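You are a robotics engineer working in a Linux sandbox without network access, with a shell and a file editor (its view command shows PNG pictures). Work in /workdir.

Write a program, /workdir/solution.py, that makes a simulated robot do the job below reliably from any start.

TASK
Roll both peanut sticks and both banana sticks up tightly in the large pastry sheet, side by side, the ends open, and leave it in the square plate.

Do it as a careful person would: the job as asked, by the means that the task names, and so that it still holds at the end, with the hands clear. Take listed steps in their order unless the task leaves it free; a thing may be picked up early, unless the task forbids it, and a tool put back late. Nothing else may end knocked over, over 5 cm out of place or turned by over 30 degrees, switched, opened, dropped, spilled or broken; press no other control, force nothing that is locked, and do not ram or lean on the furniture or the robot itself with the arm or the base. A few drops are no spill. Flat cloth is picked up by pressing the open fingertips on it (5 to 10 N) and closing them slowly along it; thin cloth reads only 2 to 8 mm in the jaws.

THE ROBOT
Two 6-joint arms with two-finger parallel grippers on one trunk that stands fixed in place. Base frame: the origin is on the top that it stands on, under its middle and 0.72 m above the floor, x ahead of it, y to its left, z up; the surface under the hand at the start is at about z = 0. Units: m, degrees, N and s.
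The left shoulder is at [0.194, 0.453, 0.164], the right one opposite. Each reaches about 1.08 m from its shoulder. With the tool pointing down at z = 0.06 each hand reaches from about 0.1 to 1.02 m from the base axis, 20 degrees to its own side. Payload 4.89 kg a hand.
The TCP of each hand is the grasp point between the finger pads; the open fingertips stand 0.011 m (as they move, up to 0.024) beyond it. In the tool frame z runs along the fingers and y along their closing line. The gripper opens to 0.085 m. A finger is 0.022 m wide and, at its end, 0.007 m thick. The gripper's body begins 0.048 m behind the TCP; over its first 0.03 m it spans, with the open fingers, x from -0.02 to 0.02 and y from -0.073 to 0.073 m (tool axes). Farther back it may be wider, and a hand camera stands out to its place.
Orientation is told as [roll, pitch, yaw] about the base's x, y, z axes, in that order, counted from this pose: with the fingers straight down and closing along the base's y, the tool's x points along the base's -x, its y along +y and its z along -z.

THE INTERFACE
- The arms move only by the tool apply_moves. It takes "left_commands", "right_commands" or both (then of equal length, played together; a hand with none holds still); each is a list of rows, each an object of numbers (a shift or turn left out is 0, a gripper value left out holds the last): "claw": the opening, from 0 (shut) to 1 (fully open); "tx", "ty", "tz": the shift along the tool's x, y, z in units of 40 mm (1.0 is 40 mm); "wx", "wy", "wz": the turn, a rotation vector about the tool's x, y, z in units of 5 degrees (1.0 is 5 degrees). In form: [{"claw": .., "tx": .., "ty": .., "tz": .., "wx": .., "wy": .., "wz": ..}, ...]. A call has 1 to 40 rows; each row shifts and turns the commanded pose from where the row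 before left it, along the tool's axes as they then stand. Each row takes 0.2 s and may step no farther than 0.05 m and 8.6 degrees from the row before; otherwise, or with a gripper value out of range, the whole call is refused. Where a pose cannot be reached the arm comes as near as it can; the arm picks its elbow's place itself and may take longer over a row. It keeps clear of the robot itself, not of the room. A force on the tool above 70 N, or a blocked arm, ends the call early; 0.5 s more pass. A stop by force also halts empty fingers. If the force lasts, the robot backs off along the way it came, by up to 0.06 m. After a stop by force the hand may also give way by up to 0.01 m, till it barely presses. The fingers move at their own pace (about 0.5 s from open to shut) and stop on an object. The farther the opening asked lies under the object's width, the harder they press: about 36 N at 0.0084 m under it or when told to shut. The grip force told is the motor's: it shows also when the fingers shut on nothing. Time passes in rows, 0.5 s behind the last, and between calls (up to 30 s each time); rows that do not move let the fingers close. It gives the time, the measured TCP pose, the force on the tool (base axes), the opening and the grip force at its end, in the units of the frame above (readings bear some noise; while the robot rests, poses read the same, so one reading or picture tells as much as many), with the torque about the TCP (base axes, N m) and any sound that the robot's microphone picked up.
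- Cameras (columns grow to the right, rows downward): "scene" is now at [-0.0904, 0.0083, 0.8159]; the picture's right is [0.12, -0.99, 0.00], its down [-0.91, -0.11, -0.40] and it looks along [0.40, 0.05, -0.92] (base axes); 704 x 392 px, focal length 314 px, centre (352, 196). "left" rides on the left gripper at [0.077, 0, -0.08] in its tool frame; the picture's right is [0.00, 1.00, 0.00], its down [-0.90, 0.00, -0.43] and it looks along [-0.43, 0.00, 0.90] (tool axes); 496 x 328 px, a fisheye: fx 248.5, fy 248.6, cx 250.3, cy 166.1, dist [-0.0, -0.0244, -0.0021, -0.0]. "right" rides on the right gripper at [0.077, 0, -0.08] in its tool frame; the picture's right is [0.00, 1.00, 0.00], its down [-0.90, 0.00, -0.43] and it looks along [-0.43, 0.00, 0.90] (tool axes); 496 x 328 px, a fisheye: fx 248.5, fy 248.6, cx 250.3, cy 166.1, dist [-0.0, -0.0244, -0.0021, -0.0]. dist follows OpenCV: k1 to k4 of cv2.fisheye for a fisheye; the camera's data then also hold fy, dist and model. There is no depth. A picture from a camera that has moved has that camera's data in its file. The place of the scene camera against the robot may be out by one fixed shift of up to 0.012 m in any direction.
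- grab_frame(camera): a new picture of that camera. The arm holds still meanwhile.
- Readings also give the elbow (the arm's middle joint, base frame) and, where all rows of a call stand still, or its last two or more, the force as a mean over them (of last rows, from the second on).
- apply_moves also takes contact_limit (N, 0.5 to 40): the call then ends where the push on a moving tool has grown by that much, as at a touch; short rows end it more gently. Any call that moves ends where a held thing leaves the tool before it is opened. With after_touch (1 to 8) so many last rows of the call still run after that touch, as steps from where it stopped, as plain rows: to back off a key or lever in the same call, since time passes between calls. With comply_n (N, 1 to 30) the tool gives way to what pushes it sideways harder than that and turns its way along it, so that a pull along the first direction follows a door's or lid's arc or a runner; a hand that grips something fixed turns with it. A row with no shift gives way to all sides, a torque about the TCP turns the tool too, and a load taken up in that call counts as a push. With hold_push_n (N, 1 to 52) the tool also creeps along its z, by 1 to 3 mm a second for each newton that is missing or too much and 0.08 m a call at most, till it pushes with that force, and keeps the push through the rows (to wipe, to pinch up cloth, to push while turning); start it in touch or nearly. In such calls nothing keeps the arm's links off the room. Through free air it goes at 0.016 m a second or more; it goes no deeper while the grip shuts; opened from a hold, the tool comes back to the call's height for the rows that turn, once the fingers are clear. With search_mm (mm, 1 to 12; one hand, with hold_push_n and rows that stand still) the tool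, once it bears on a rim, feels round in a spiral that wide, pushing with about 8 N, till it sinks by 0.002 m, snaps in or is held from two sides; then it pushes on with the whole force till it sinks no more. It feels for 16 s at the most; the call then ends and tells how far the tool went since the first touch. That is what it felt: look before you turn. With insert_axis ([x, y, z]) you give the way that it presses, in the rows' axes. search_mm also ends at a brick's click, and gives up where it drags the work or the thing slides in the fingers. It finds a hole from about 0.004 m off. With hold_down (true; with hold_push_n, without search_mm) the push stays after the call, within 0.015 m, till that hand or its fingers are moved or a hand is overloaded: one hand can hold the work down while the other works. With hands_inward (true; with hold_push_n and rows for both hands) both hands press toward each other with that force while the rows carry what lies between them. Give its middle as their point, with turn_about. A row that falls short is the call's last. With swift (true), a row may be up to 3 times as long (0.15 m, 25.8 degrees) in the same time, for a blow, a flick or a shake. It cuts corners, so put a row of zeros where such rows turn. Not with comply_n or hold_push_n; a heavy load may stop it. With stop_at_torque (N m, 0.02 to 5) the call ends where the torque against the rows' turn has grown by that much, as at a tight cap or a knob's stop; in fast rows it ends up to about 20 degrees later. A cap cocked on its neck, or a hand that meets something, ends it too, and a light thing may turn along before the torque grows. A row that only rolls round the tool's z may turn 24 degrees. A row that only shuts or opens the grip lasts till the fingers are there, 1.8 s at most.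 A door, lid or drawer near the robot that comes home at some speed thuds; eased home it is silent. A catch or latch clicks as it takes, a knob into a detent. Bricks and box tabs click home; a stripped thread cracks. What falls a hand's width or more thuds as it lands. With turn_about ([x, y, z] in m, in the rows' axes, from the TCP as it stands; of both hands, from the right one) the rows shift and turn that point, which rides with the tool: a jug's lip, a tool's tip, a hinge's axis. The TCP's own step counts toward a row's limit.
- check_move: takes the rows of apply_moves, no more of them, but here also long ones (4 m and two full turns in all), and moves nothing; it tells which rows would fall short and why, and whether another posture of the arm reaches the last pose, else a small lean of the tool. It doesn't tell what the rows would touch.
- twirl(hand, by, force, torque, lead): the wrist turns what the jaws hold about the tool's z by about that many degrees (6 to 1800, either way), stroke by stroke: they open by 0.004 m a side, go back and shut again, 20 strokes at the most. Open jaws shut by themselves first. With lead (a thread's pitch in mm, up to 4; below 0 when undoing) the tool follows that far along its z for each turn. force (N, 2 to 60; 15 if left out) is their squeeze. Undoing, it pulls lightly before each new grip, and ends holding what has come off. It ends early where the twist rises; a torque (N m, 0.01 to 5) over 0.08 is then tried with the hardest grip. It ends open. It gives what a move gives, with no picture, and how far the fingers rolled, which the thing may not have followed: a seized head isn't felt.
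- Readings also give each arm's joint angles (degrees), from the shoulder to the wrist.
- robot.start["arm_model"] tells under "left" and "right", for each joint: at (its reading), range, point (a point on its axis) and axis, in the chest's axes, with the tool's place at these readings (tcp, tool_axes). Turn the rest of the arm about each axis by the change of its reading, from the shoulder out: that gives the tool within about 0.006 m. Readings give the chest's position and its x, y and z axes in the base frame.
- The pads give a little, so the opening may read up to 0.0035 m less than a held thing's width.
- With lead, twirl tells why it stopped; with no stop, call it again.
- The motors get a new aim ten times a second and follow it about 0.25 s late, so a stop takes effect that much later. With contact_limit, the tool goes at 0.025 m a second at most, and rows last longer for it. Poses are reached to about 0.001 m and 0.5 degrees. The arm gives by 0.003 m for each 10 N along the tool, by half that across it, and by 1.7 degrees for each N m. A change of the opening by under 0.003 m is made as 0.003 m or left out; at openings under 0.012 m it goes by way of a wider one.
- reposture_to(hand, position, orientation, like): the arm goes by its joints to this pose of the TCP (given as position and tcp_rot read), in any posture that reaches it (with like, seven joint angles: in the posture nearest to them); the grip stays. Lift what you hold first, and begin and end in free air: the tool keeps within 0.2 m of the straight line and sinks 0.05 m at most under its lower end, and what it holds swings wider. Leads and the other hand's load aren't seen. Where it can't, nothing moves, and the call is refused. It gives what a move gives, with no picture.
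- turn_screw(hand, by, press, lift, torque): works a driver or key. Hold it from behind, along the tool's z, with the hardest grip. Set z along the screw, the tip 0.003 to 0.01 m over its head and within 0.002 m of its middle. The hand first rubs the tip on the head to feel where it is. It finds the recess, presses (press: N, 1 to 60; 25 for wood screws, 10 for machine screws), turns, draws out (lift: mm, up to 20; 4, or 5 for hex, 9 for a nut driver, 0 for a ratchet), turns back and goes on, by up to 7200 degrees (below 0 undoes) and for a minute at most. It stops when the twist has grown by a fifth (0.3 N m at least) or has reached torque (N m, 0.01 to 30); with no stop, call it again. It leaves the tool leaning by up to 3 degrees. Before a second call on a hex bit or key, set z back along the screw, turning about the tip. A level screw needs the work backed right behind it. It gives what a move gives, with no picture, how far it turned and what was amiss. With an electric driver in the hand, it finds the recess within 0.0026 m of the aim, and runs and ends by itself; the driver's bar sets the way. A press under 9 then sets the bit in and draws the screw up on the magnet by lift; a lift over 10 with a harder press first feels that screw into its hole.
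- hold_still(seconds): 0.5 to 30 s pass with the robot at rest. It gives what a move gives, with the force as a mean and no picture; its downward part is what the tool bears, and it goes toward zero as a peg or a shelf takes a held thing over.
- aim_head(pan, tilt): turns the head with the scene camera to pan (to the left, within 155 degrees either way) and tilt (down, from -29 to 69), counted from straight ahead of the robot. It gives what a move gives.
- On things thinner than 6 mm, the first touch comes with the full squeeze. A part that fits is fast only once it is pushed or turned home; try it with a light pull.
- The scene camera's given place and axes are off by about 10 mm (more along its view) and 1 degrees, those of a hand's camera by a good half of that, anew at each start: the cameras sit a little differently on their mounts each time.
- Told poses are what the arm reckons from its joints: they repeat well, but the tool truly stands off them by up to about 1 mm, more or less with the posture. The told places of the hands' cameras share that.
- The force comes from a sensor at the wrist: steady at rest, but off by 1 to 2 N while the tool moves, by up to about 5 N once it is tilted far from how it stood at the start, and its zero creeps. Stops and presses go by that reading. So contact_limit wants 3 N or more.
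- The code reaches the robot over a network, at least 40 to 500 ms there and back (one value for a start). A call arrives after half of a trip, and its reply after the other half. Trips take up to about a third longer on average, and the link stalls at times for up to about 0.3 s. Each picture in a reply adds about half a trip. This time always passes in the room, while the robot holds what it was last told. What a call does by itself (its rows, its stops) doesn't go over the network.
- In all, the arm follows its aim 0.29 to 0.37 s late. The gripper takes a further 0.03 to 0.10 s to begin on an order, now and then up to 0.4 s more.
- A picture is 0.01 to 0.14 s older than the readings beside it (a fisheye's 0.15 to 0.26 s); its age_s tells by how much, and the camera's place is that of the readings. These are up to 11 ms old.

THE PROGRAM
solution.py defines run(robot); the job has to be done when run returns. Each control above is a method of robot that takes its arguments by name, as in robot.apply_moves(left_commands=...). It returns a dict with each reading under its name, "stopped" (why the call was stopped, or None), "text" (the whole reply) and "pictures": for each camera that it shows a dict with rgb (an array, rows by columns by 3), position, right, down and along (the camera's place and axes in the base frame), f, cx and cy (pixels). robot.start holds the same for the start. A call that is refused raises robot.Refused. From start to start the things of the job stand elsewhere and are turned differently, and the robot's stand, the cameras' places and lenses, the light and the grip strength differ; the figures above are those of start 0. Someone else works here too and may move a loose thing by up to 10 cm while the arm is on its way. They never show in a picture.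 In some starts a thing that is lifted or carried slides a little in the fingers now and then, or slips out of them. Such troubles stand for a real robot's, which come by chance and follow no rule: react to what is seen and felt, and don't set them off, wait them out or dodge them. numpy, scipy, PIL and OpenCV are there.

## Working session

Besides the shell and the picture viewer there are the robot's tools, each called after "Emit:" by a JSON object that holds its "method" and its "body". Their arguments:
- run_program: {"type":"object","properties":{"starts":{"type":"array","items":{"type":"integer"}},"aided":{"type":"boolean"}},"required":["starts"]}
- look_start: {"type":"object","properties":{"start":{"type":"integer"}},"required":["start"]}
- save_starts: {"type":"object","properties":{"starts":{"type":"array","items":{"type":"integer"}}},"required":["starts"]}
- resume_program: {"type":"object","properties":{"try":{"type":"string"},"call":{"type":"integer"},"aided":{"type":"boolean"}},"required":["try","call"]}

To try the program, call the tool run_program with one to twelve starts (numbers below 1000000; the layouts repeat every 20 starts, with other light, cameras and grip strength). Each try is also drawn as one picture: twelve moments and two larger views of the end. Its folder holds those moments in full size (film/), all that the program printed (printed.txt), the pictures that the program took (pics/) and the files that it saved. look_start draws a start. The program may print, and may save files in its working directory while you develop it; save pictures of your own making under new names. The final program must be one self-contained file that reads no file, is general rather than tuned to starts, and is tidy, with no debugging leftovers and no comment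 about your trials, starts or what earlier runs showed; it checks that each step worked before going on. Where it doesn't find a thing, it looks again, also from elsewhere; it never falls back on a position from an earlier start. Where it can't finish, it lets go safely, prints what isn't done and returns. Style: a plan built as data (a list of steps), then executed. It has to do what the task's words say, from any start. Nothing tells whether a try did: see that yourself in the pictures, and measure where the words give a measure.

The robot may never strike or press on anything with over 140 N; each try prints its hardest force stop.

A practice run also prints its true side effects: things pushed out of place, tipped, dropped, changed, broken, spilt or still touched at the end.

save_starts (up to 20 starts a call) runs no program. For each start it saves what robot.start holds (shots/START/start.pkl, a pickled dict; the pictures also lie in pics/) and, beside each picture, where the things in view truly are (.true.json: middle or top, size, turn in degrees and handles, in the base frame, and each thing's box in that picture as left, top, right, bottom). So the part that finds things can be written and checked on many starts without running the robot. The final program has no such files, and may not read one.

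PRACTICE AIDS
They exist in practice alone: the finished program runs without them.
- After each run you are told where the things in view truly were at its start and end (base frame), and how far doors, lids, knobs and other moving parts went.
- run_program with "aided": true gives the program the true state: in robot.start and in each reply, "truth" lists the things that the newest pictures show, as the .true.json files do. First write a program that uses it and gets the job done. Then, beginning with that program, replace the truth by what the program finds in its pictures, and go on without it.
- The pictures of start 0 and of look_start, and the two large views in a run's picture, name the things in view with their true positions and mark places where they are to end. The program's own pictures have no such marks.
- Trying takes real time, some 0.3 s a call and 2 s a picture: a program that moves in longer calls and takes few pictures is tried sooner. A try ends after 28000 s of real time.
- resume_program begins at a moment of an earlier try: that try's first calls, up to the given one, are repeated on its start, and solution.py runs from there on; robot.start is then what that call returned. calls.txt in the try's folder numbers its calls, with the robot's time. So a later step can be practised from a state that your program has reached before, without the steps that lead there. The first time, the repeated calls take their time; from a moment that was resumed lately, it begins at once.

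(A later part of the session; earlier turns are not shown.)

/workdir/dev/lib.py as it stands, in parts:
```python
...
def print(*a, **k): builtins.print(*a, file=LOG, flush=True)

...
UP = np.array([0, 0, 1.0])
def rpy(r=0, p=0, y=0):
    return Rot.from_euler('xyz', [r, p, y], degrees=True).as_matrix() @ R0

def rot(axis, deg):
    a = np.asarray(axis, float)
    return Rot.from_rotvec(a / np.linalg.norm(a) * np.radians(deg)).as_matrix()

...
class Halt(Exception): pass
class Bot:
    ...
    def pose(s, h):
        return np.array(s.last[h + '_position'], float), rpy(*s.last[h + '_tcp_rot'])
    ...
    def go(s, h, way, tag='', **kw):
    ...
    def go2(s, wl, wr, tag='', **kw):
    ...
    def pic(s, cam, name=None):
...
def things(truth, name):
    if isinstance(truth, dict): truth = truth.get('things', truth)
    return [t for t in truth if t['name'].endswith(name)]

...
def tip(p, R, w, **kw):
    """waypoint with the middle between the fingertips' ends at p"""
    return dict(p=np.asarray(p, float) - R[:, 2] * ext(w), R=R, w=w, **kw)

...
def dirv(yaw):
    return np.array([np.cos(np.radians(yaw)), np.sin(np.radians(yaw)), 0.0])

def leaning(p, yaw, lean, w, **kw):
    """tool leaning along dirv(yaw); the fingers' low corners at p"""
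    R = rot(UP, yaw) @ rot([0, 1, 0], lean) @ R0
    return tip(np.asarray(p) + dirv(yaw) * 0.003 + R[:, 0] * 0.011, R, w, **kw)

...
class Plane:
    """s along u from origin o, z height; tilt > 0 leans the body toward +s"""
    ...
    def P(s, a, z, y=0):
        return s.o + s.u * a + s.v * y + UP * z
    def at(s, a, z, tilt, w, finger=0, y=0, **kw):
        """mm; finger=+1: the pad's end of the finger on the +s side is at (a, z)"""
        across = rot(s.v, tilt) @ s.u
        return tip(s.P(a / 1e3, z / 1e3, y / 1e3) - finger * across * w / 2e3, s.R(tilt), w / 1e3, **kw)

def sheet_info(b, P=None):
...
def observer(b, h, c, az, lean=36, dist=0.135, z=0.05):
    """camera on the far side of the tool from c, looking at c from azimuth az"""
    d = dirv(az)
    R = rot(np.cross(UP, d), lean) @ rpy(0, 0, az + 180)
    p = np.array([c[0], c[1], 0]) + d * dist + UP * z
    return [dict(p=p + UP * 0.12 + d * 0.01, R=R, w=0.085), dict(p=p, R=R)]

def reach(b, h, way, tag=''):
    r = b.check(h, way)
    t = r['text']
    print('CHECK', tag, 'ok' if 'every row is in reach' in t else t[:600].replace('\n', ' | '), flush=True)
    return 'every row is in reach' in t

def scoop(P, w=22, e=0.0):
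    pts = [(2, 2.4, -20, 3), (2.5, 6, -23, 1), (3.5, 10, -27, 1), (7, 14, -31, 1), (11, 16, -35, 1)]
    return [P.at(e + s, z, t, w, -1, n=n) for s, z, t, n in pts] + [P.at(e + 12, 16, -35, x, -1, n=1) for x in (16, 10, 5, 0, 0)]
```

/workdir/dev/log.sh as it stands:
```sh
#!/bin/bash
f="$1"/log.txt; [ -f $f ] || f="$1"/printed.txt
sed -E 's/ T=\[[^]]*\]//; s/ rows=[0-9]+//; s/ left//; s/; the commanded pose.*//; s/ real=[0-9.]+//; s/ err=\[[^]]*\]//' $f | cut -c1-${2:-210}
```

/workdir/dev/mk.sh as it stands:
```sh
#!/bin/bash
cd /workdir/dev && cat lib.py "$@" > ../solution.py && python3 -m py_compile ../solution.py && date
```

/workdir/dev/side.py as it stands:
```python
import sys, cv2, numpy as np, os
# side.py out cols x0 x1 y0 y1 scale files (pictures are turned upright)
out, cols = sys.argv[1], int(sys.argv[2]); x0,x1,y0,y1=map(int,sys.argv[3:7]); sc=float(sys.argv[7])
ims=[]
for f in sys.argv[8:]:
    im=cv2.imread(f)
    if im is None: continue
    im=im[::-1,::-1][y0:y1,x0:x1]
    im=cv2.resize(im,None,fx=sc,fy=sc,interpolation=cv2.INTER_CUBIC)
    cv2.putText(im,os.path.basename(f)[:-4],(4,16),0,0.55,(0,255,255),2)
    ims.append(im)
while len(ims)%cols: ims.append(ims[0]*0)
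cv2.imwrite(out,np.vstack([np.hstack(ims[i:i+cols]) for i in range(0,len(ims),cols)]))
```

View /tmp/a.png

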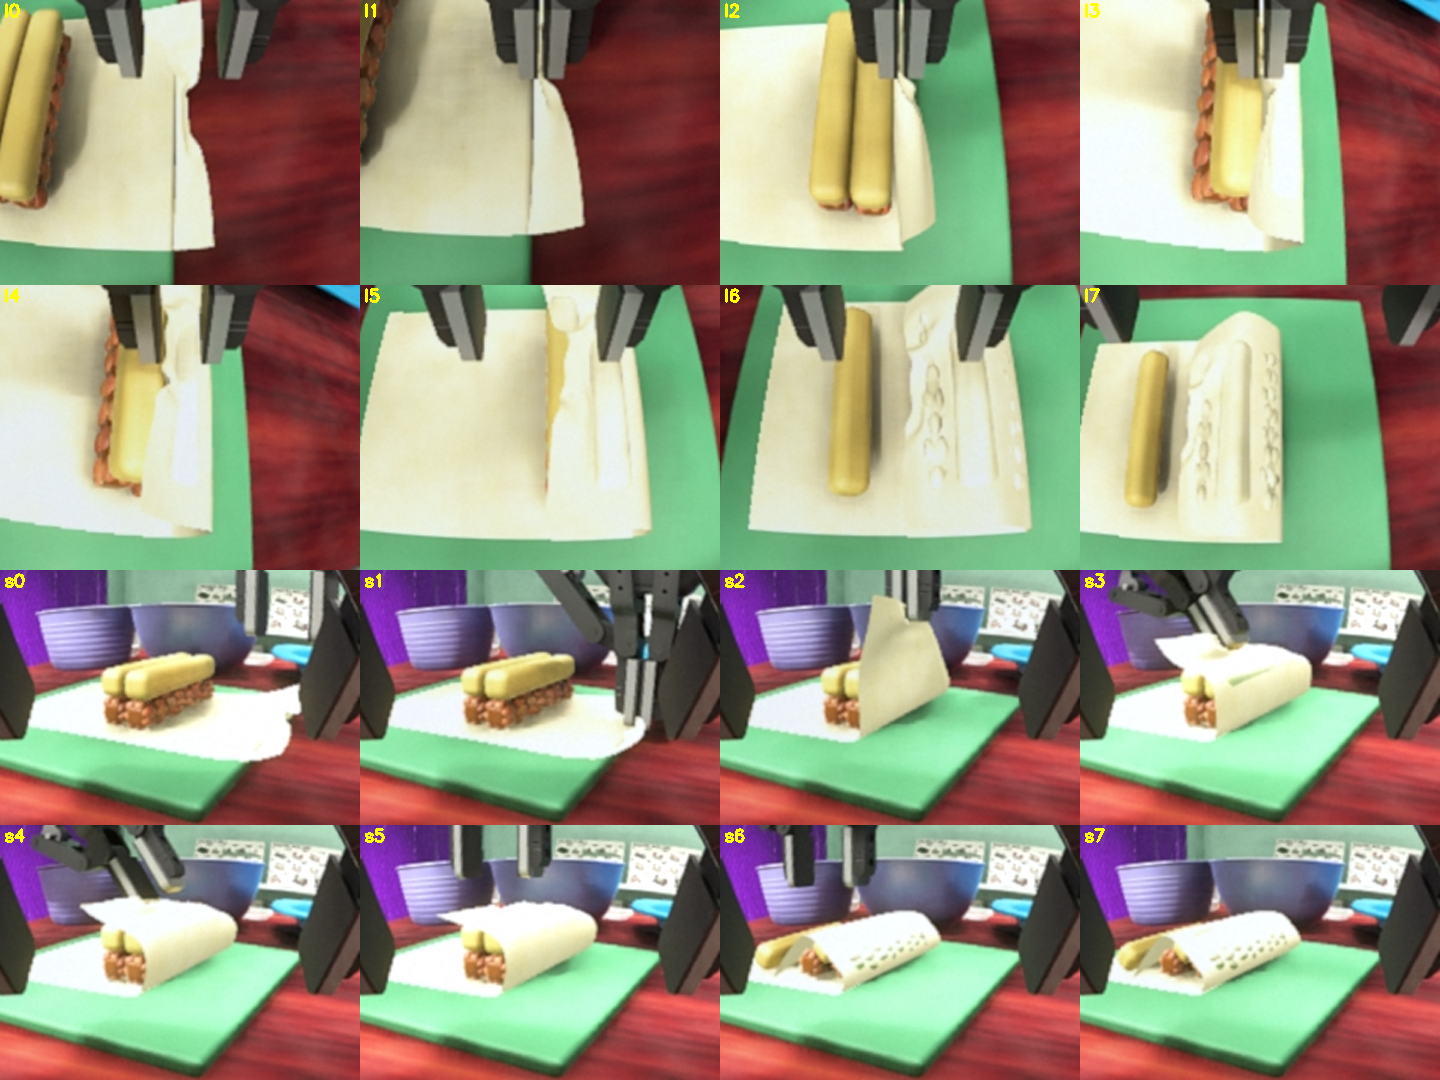

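```bash
cd /workdir; dev/log.sh runs/032_start4 330 | tail -22 | cut -c1-330; cd runs/032_start4; python3 ../../dev/side.py /tmp/a.png 3 60 440 20 300 1.2 v_foldB.png v_plate.png v_end.png; cat printed.txt | tail -5
```

```text
[48]  t=84.2 p=[0.1997 0.0507 0.1393] rot=[-0.2, -0.1, -3.2] F=[0.0, 0.0, 0.1] w=0.0848 gf=0.0 
    sheet [[196, -63, 8], [195, 62, 6], [101, 58, 62], [108, -60, 58]] top 0.062 open 0.67
     [('p', 82, -1, 17, -3.0, 0), ('p', 99, -2, 17, -3.0, 0), ('b', 82, 1, 33, -3.0, 0), ('b', 99, -1, 33, -3.0, 0)]
tail end 195.80918678679083 stack 87.80918678679086
[50] to edge t=86.8 p=[ 0.1948 -0.0579  0.0345] rot=[20.1, 0.0, -3.2] F=[0.3, 0.0, 2.5] w=0.022 gf=0.1 
[51] scoop t=90.5 p=[ 0.1947 -0.0572  0.036 ] rot=[35.1, 0.3, -3.2] F=[0.5, -0.8, 3.5] w=0.0012 gf=37.7 
CHECK tilt 33 hand would fall short: row 2 (row 2: the arm would meet the robot's body; short by 0.008 m and 4.0 degrees; no clear posture reaches the last pose from here; it does with the tool turned by [-15.0, 1.0, 0.0] degrees about the base axes)
CHECK tilt 26 ok
[54] arc t=94.5 p=[0.2027 0.096  0.0691] rot=[-25.9, -0.1, -3.4] F=[-0.3, -0.4, -2.8] w=0.0012 gf=37.2 
[55] open t=96.9 p=[0.2032 0.0968 0.0849] rot=[-0.2, -0.2, -3.4] F=[0.0, 0.0, -0.4] w=0.0404 gf=0.1 
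[56]  t=98.8 p=[0.2004 0.0533 0.1401] rot=[0.0, 0.0, -3.3] F=[-0.1, 0.1, -0.3] w=0.0852 gf=0.0 
    sheet [[136, 61, 26], [135, -63, 27], [113, -59, 46], [114, 59, 45]] top 0.049 open 0.28
     [('p', 114, 1, 17, -3.0, 0), ('p', 97, 2, 17, -3.0, 0), ('b', 114, -1, 33, -3.0, 0), ('b', 97, 1, 33, -3.0, 0)]
[58] grip t=102.6 p=[0.2006 0.053  0.035 ] rot=[0.2, 0.1, -3.4] F=[0.0, 0.2, -0.2] w=0.0348 gf=4.6 
[59] regrip 32.6 t=105.3 p=[0.2007 0.0533 0.0355] rot=[0.3, 0.0, -3.3] F=[-0.1, 0.4, 0.0] w=0.0348 gf=11.3 
[60] carry t=107.0 p=[0.2012 0.0526 0.0941] rot=[0.0, 0.3, -13.1] F=[-0.2, -0.3, -0.3] w=0.0324 gf=0.2 stopped in row 5 (left hand): the held thing left the tool
[62] down t=110.5 p=[ 0.4202 -0.1576  0.0317] rot=[0.1, -0.3, -57.2] F=[0.0, -0.1, 0.3] w=0.0324 gf=0.0 
[63] release t=113.5 p=[ 0.4199 -0.1571  0.1203] rot=[0.0, -0.1, -57.1] F=[-0.3, 0.1, -0.2] w=0.0852 gf=0.1 
    sheet [[-105, 350, 51], [-14, 267, 56], [-27, 251, 59], [-115, 332, 56]] top 0.062 open 0.28
     [('p', -62, 305, 18, -3.0, 136), ('p', -78, 285, 17, -1.0, 90), ('b', -69, 294, 29, -2.0, 1), ('b', -72, 294, 46, -20.0, 90)]
CHECK obs ok
[66] observer t=115.6 p=[ 0.3705 -0.082   0.0903] rot=[0.2, -20.1, -57.2] F=[0.1, -0.3, -1.2] w=0.0852 gf=0.0 
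```

View /tmp/a.png

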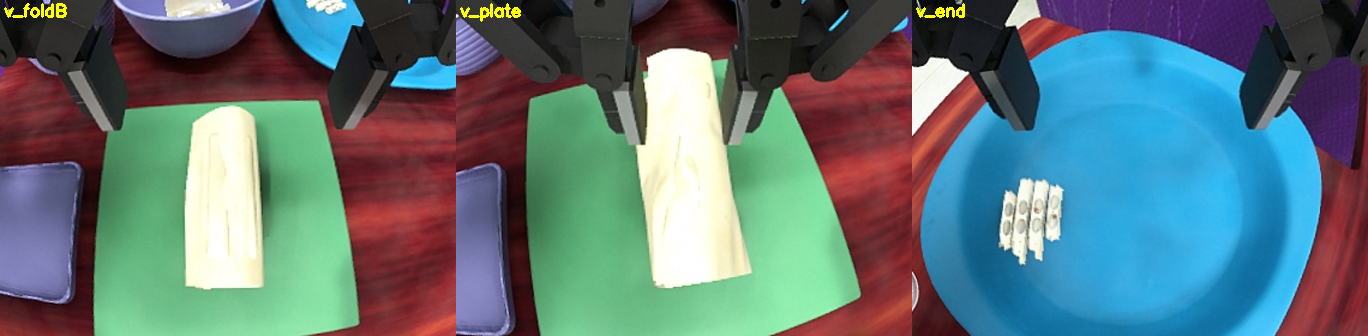

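```bash
cd /workdir; cat > dev/g6.py <<'E'
def corners(b):
    return np.array(things(b.seen, 'sheet')[0]['own_corners'])

def hover(c, z, yaw, w=0.085, **kw):
    return dict(p=[c[0], c[1], z], R=rpy(0, 0, yaw), w=w, **kw)

def spin(y0, y1, deg=23):
    n = int(np.ceil(abs(y1 - y0) / 90))
    return [dict(R=rpy(0, 0, y0 + (y1 - y0) * (i + 1) / n), deg=deg) for i in range(n)]

def edge(b, right):
    """middle of the right or left end, and the direction to the left"""
    C = corners(b); o = np.argsort(C[:, 1]); E = C[o[:2] if right else o[2:]]
    d = E[np.argmax(E[:, 0])] - E[np.argmin(E[:, 0])]
    return E.mean(0) * [1, 1, 0], np.degrees(np.arctan2(d[1], d[0])) + 90

def twist(b, c, c1, turn, yaw, lag=5.5):
    Q = rot(UP, turn)[:2, :2]; sg = np.sign(turn)
    f = np.r_[np.linalg.solve(np.eye(2) - Q, c1[:2] - Q @ c[:2]), 0.008]
    y0 = yaw - 3 * sg; y1 = y0 + turn + lag * sg
    R = rpy(0, 0, y0); w = 0.05
    b.go('left', [tip(f + UP * 0.03, R, w), tip(f + UP * 0.006, R, w, step=0.03), tip(f - UP * 0.0007, R, w, n=2)], 'down')
    p, R = b.cmd['left']; k = int(round(abs(turn) / 90))
    b.go('left', [dict(R=rot(UP, (y1 - y0) * (i + 1) / k) @ R, n=12) for i in range(k)], 'twist', hold_push_n=6)
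    b.go('left', [tip(f + UP * 0.04, rpy(0, 0, y1), w, step=0.02)], 'up')
    return y1

def drag(b, c, d, yaw, turn=0):
    R = rpy(0, 0, yaw); w = 0.05; f = np.r_[c[:2], 0.008]
    b.go('left', [tip(f + UP * 0.03, R, w), tip(f + UP * 0.006, R, w, step=0.03), tip(f - UP * 0.0007, R, w, n=2)], 'down')
    p, R = b.cmd['left']
    b.go('left', [dict(p=p + d, R=rot(UP, turn) @ R, n=5)], 'drag', hold_push_n=6)
    b.go('left', [tip(f + d + UP * 0.04, rpy(0, 0, yaw + turn), w, step=0.02)], 'up')

def grab(b, Q):
    b.go('left', [Q.at(5, 70, -10, 22), Q.at(-6, 30, -20, 22, -1), Q.at(-5, 8, -20, 22, -1, step=0.02)], 'to edge')
    if b.go('left', [Q.at(-5, 2.3, -20, 22, -1, n=2)] + scoop(Q), 'scoop')['left_width'] < 0.0004: raise Halt('scoop')

def crimp(b, Q):
    grab(b, Q)
    b.go('left', [Q.at(14, 17, -18, 0, n=3), Q.at(15, 15, 0, 0, n=3), Q.at(15, 8.0, 0, 0, n=3), Q.at(15, 8.0, 0, 0, n=2)], 'crimp')
    b.go('left', [Q.at(15, 10, 0, 0, n=1), Q.at(15, 10, 0, 10, n=1), Q.at(15, 10, 0, 26, n=2), Q.at(15, 60, 0, 26, n=3)], 'open')

def pinch(b, Q):
    L = b.go('left', [Q.at(12, 60, 0, 26), Q.at(12, 30, 0, 26, n=1), Q.at(12, 11, 0, 26, n=3)] + [Q.at(s, 11, 0, w, n=1) for s, w in ((12.5, 18), (13, 11), (14, 5), (14.5, 0), (14.5, 0))], 'shut')
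    if L['left_width'] < 0.0004: raise Halt('pinch')

def over(b, P, a, r, top, t0):
    way = [P.at(a - r * np.cos(np.radians(t)), 9 + r * np.sin(np.radians(t)), t0 * (1 - t / 88), 0, n=1) for t in (12, 24, 36, 48, 60, 72, 88)]
    r -= top - 10
    z0 = top + (7 if r < 35 else 4); last = np.degrees(np.arccos((z0 - top) / r)); s0 = a + r * np.sin(np.radians(last))
    for tilt_end in (33, 26, 20, 14, 8):
        if reach(b, 'left', [P.at(a, 70, 0, 0), P.at(s0 + 3, z0, tilt_end + 1, 0)], f'tilt {tilt_end}'): break
    way += [P.at(a + r * np.sin(np.radians(t)), top + r * np.cos(np.radians(t)), t / last * tilt_end, 0, n=1) for t in np.linspace(0, last, 7)[1:]]
    b.go('left', way, 'arc')
    b.go('left', [P.at(s0, z0, tilt_end, 7, 1, n=1), P.at(s0, z0, tilt_end, 14, 1, n=1), P.at(s0 - 8, z0 + 13, tilt_end / 2, 28, -1, n=3), P.at(s0 - 8, 66, 0, 40, -1, n=3)], 'open')

def clasp(b, P, m, off, g, lo):
    L = b.go('left', [P.at(m + off, 60, 0, 52), P.at(m + off, 12, 0, 52, step=0.012), P.at(m + off * 0.6, 12, 0, 46, n=1), P.at(m + off * 0.1, 12, 0, 40, n=1), P.at(m + off * 0.1, 12, 0, g, n=3)], 'grip')
    for _ in range(3):
        f = L['left_finger_force']
        if f >= lo: break
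        g2 = g - np.clip((lo + 1.5 - f) / 3.5, 0.5, 1.5)
        L = b.go('left', [P.at(m + off * 0.1, 12, 0, g + 4, n=2), P.at(m + off * 0.1, 12, 0, g2, n=3)], f'regrip {g2:.1f}'); g = g2
    return g

def run(robot):
    try: job(robot)
    except Halt as e: print('HALT', e); builtins.print('HALT', e)

def job(robot):
    b = Bot(robot)
    b.seen = robot.start['truth']
    C = corners(b); c = C.mean(0); d = C[3] - C[0]; psi = np.degrees(np.arctan2(d[1], d[0]))
    plate = np.array([t for t in b.seen if t['name'] == 'plate'][0]['top'])
    LAY = [(.181,.062),(.267,.051),(.248,0),(.25,.001),(.199,.058),(.249,.034),(.244,.005),(.184,.05),(.246,.063),(.235,-.003),(.25,.043),(.243,.052),(.269,.002),(.221,-.03),(.203,-.035),(.235,-.013),(.256,.012),(.249,.003),(.235,-.007),(.251,-.006)]
    lay = int(np.argmin(np.linalg.norm(np.array(LAY) - c[:2], axis=1)))
    a, both = {0: (70, 0), 1: (70, 1), 4: (67, 1), 7: (70, 1), 8: (67, 0), 13: (70, 1), 14: (67, 0), 15: (70, 0)}.get(lay, (70, 1))
    print('layout', lay, 'c', c, 'psi', psi, 'a', a, 'both', both)
    robot.aim_head(pan=60, tilt=60)
    p = b.pose('left')[0]
    way = []
    if p[1] > 0.72:
        p = p + [0, 0.07 * (p[2] < 0.38), 0]; way.append(dict(p=p))
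        p = np.r_[p[:2], 0.47]; way.append(dict(p=p))
    way += [dict(p=[0.42, 0.5, max(p[2], 0.26)]), dict(p=[0.38, 0.25, 0.26])]
    b.go2(way, [dict(p=[0.28, -0.19, 0.34], R=rpy(0, 0, -20))])
    park = [dict(p=[0.06 + 0.285 * np.cos(np.radians(t)), -0.42 + 0.285 * np.sin(np.radians(t)), 0.34], R=rpy(0, 0, -20)) for t in (65, 85, 105, 125, 145)]
    b.go('right', park, 'park')
    b.go('left', hover(c, 0.2, psi))
    b.pic('left', 'v_cal0')
    b.go('left', spin(psi, psi - 180)); b.pic('left', 'v_cal1')
    b.go('left', spin(psi - 180, psi - 93) + [dict(p=[c[0], c[1], 0.15])]); b.pic('left', 'v_cal2')
    v = dirv(psi + 90); c1 = c - v * 0.016
    B = Plane(c - v * 0.102, psi + 90, cam=-90)
    def survey(name, right):
        b.go('left', hover(c1, 0.17, psi)); b.pic('left', name); sheet_info(b, B)
        e, th = edge(b, right)
        print('th-psi', round(th - psi, 1), 'overhang', round(-(e - B.o) @ v * 1e3 + (0 if right else 198), 1))
        return e, th
    twist(b, c, c1, 90, psi - 90)
    e, th = survey('v_twist', True)
    crimp(b, Plane(e, th, cam=-90))
    e, th = survey('v_crimp', False)
    y = twist(b, e + dirv(th) * -0.099, c1, -180 - (th - psi - 90), th - 90)
    b.go('left', spin(y, psi))
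    e, th = survey('v_twist2', True)
    cc = e + dirv(th) * 0.099
    if abs(-(e - B.o) @ v * 1e3 - 13) > 2 or abs(th - psi - 90) > 3:
        drag(b, cc, (c1 - cc) @ v * v, th - 90, psi + 90 - th)
        e, th = survey('v_drag', True)
    Q = Plane(e, th, cam=-90); P = Plane(Q.P(0.198, 0), th - 180, cam=90); yaw = th - 90
    if both:
        crimp(b, Q); survey('v_crimp2', True)
    m = a + 16
    for k, kind in enumerate(('peanut stick', 'banana stick')):
        mm = np.mean([t['centre'] for t in things(robot.start['truth'], kind)], 0); ys = things(robot.start['truth'], kind)[0]['yaw']
        for L in (20, 28, 36, 44):
            if reach(b, 'left', [leaning([mm[0], mm[1] + 0.005, 0.07], ys, L, 0.085), leaning([mm[0], mm[1] + 0.005, 0.006], ys, L, 0.085)], f'lean {L}'): break
        b.go('left', [leaning([mm[0] + 0.03, mm[1] - 0.05, 0.12], ys, L, 0.085), leaning([mm[0], mm[1], 0.07], ys, L, 0.085)], 'over')
        b.pic('left', f'v_tray{k}')
        pair = things(b.seen, kind)
        mm = np.mean([t['centre'] for t in pair], 0); mm[2] = 0.0062; ys = (pair[0]['yaw'] + 90) % 180 - 90; g = (0.031, 0.030)[k]
        b.go('left', [leaning(mm + [0, 0, 0.025], ys, L, 0.066), leaning(mm, ys, L, 0.066, step=0.01)] + [leaning(mm, ys, L, w, n=1) for w in np.linspace(0.062, 0.034, 7)] + [leaning(mm, ys, L, g, n=3)], 'gather')
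        q = Q.P(m / 1e3, 0.0117 + 0.016 * k)
        b.go('left', [leaning(mm + [0, 0, 0.05], ys, L, g, step=0.015), leaning(q + [0, 0, 0.04], yaw, L, g)], 'carry')
        b.pic('left', f'v_carry{k}')
        b.go('left', [leaning(q, yaw, L, g, step=0.01), dict(n=1), leaning(q, yaw, L, 0.038, n=3), leaning(q + [0, 0, 0.05], yaw, L, 0.038, step=0.015)], 'place')
        b.go('left', hover(q, 0.13, yaw)); b.pic('left', f'v_stack{k}'); sheet_info(b, Q)
    b.go('left', [Q.at(m, 50, 0, 39), Q.at(m, 11.5, 0, 39, step=0.01), dict(n=1), Q.at(m, 11.5, 0, 35, n=1), Q.at(m, 11.5, 0, 31.8, n=2)], 'square')
    b.go('left', [Q.at(m, 11.5, 0, 39, n=2), Q.at(m, 60, 0, 39, step=0.016)], 'leave')
    if both: pinch(b, Q); over(b, Q, a, a - 14.5, 41, 0)
    else: grab(b, Q); over(b, Q, a, a - 12, 41, -35)
    b.go('left', hover(Q.P(m / 1e3, 0), 0.14, yaw)); b.pic('left', 'v_foldA'); sheet_info(b, Q)
    pinch(b, P); b.pic('left', 'v_pinch')
    m = 198 - m
    over(b, P, m - 16, m - 16 - 14.5, 42, 0)
    b.go('left', hover(P.P(m / 1e3, 0), 0.14, yaw)); b.pic('left', 'v_foldB'); sheet_info(b, P)
    g = clasp(b, P, m, 3, 33.4, 6)
    D = Plane(plate - dirv(33) * 0.012, 33 - 180, cam=90)
    b.go('left', [P.at(m, 20, 0, g, n=1), P.at(m, 60, 0, g, n=3), D.at(0, 60, 0, g)], 'carry')
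    b.pic('left', 'v_plate')
    b.go('left', [D.at(0, 25, 0, g), D.at(0, 7.8, 0, g, step=0.008)], 'down')
    b.go('left', [D.at(0, 7.8, 0, 42, n=2), D.at(0, 60, 0, 42, step=0.015), dict(p=D.P(0, 0.12), w=0.085)], 'release')
    b.pic('left', 'v_end'); sheet_info(b, D)
    way = observer(b, 'left', D.o, 123, lean=20, dist=0.09, z=0.09)[1:]
    if reach(b, 'left', way, 'obs'):
        b.go('left', way, 'observer'); b.pic('left', 's50')
E
dev/mk.sh g6.py
```

```text
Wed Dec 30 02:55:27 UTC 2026
```

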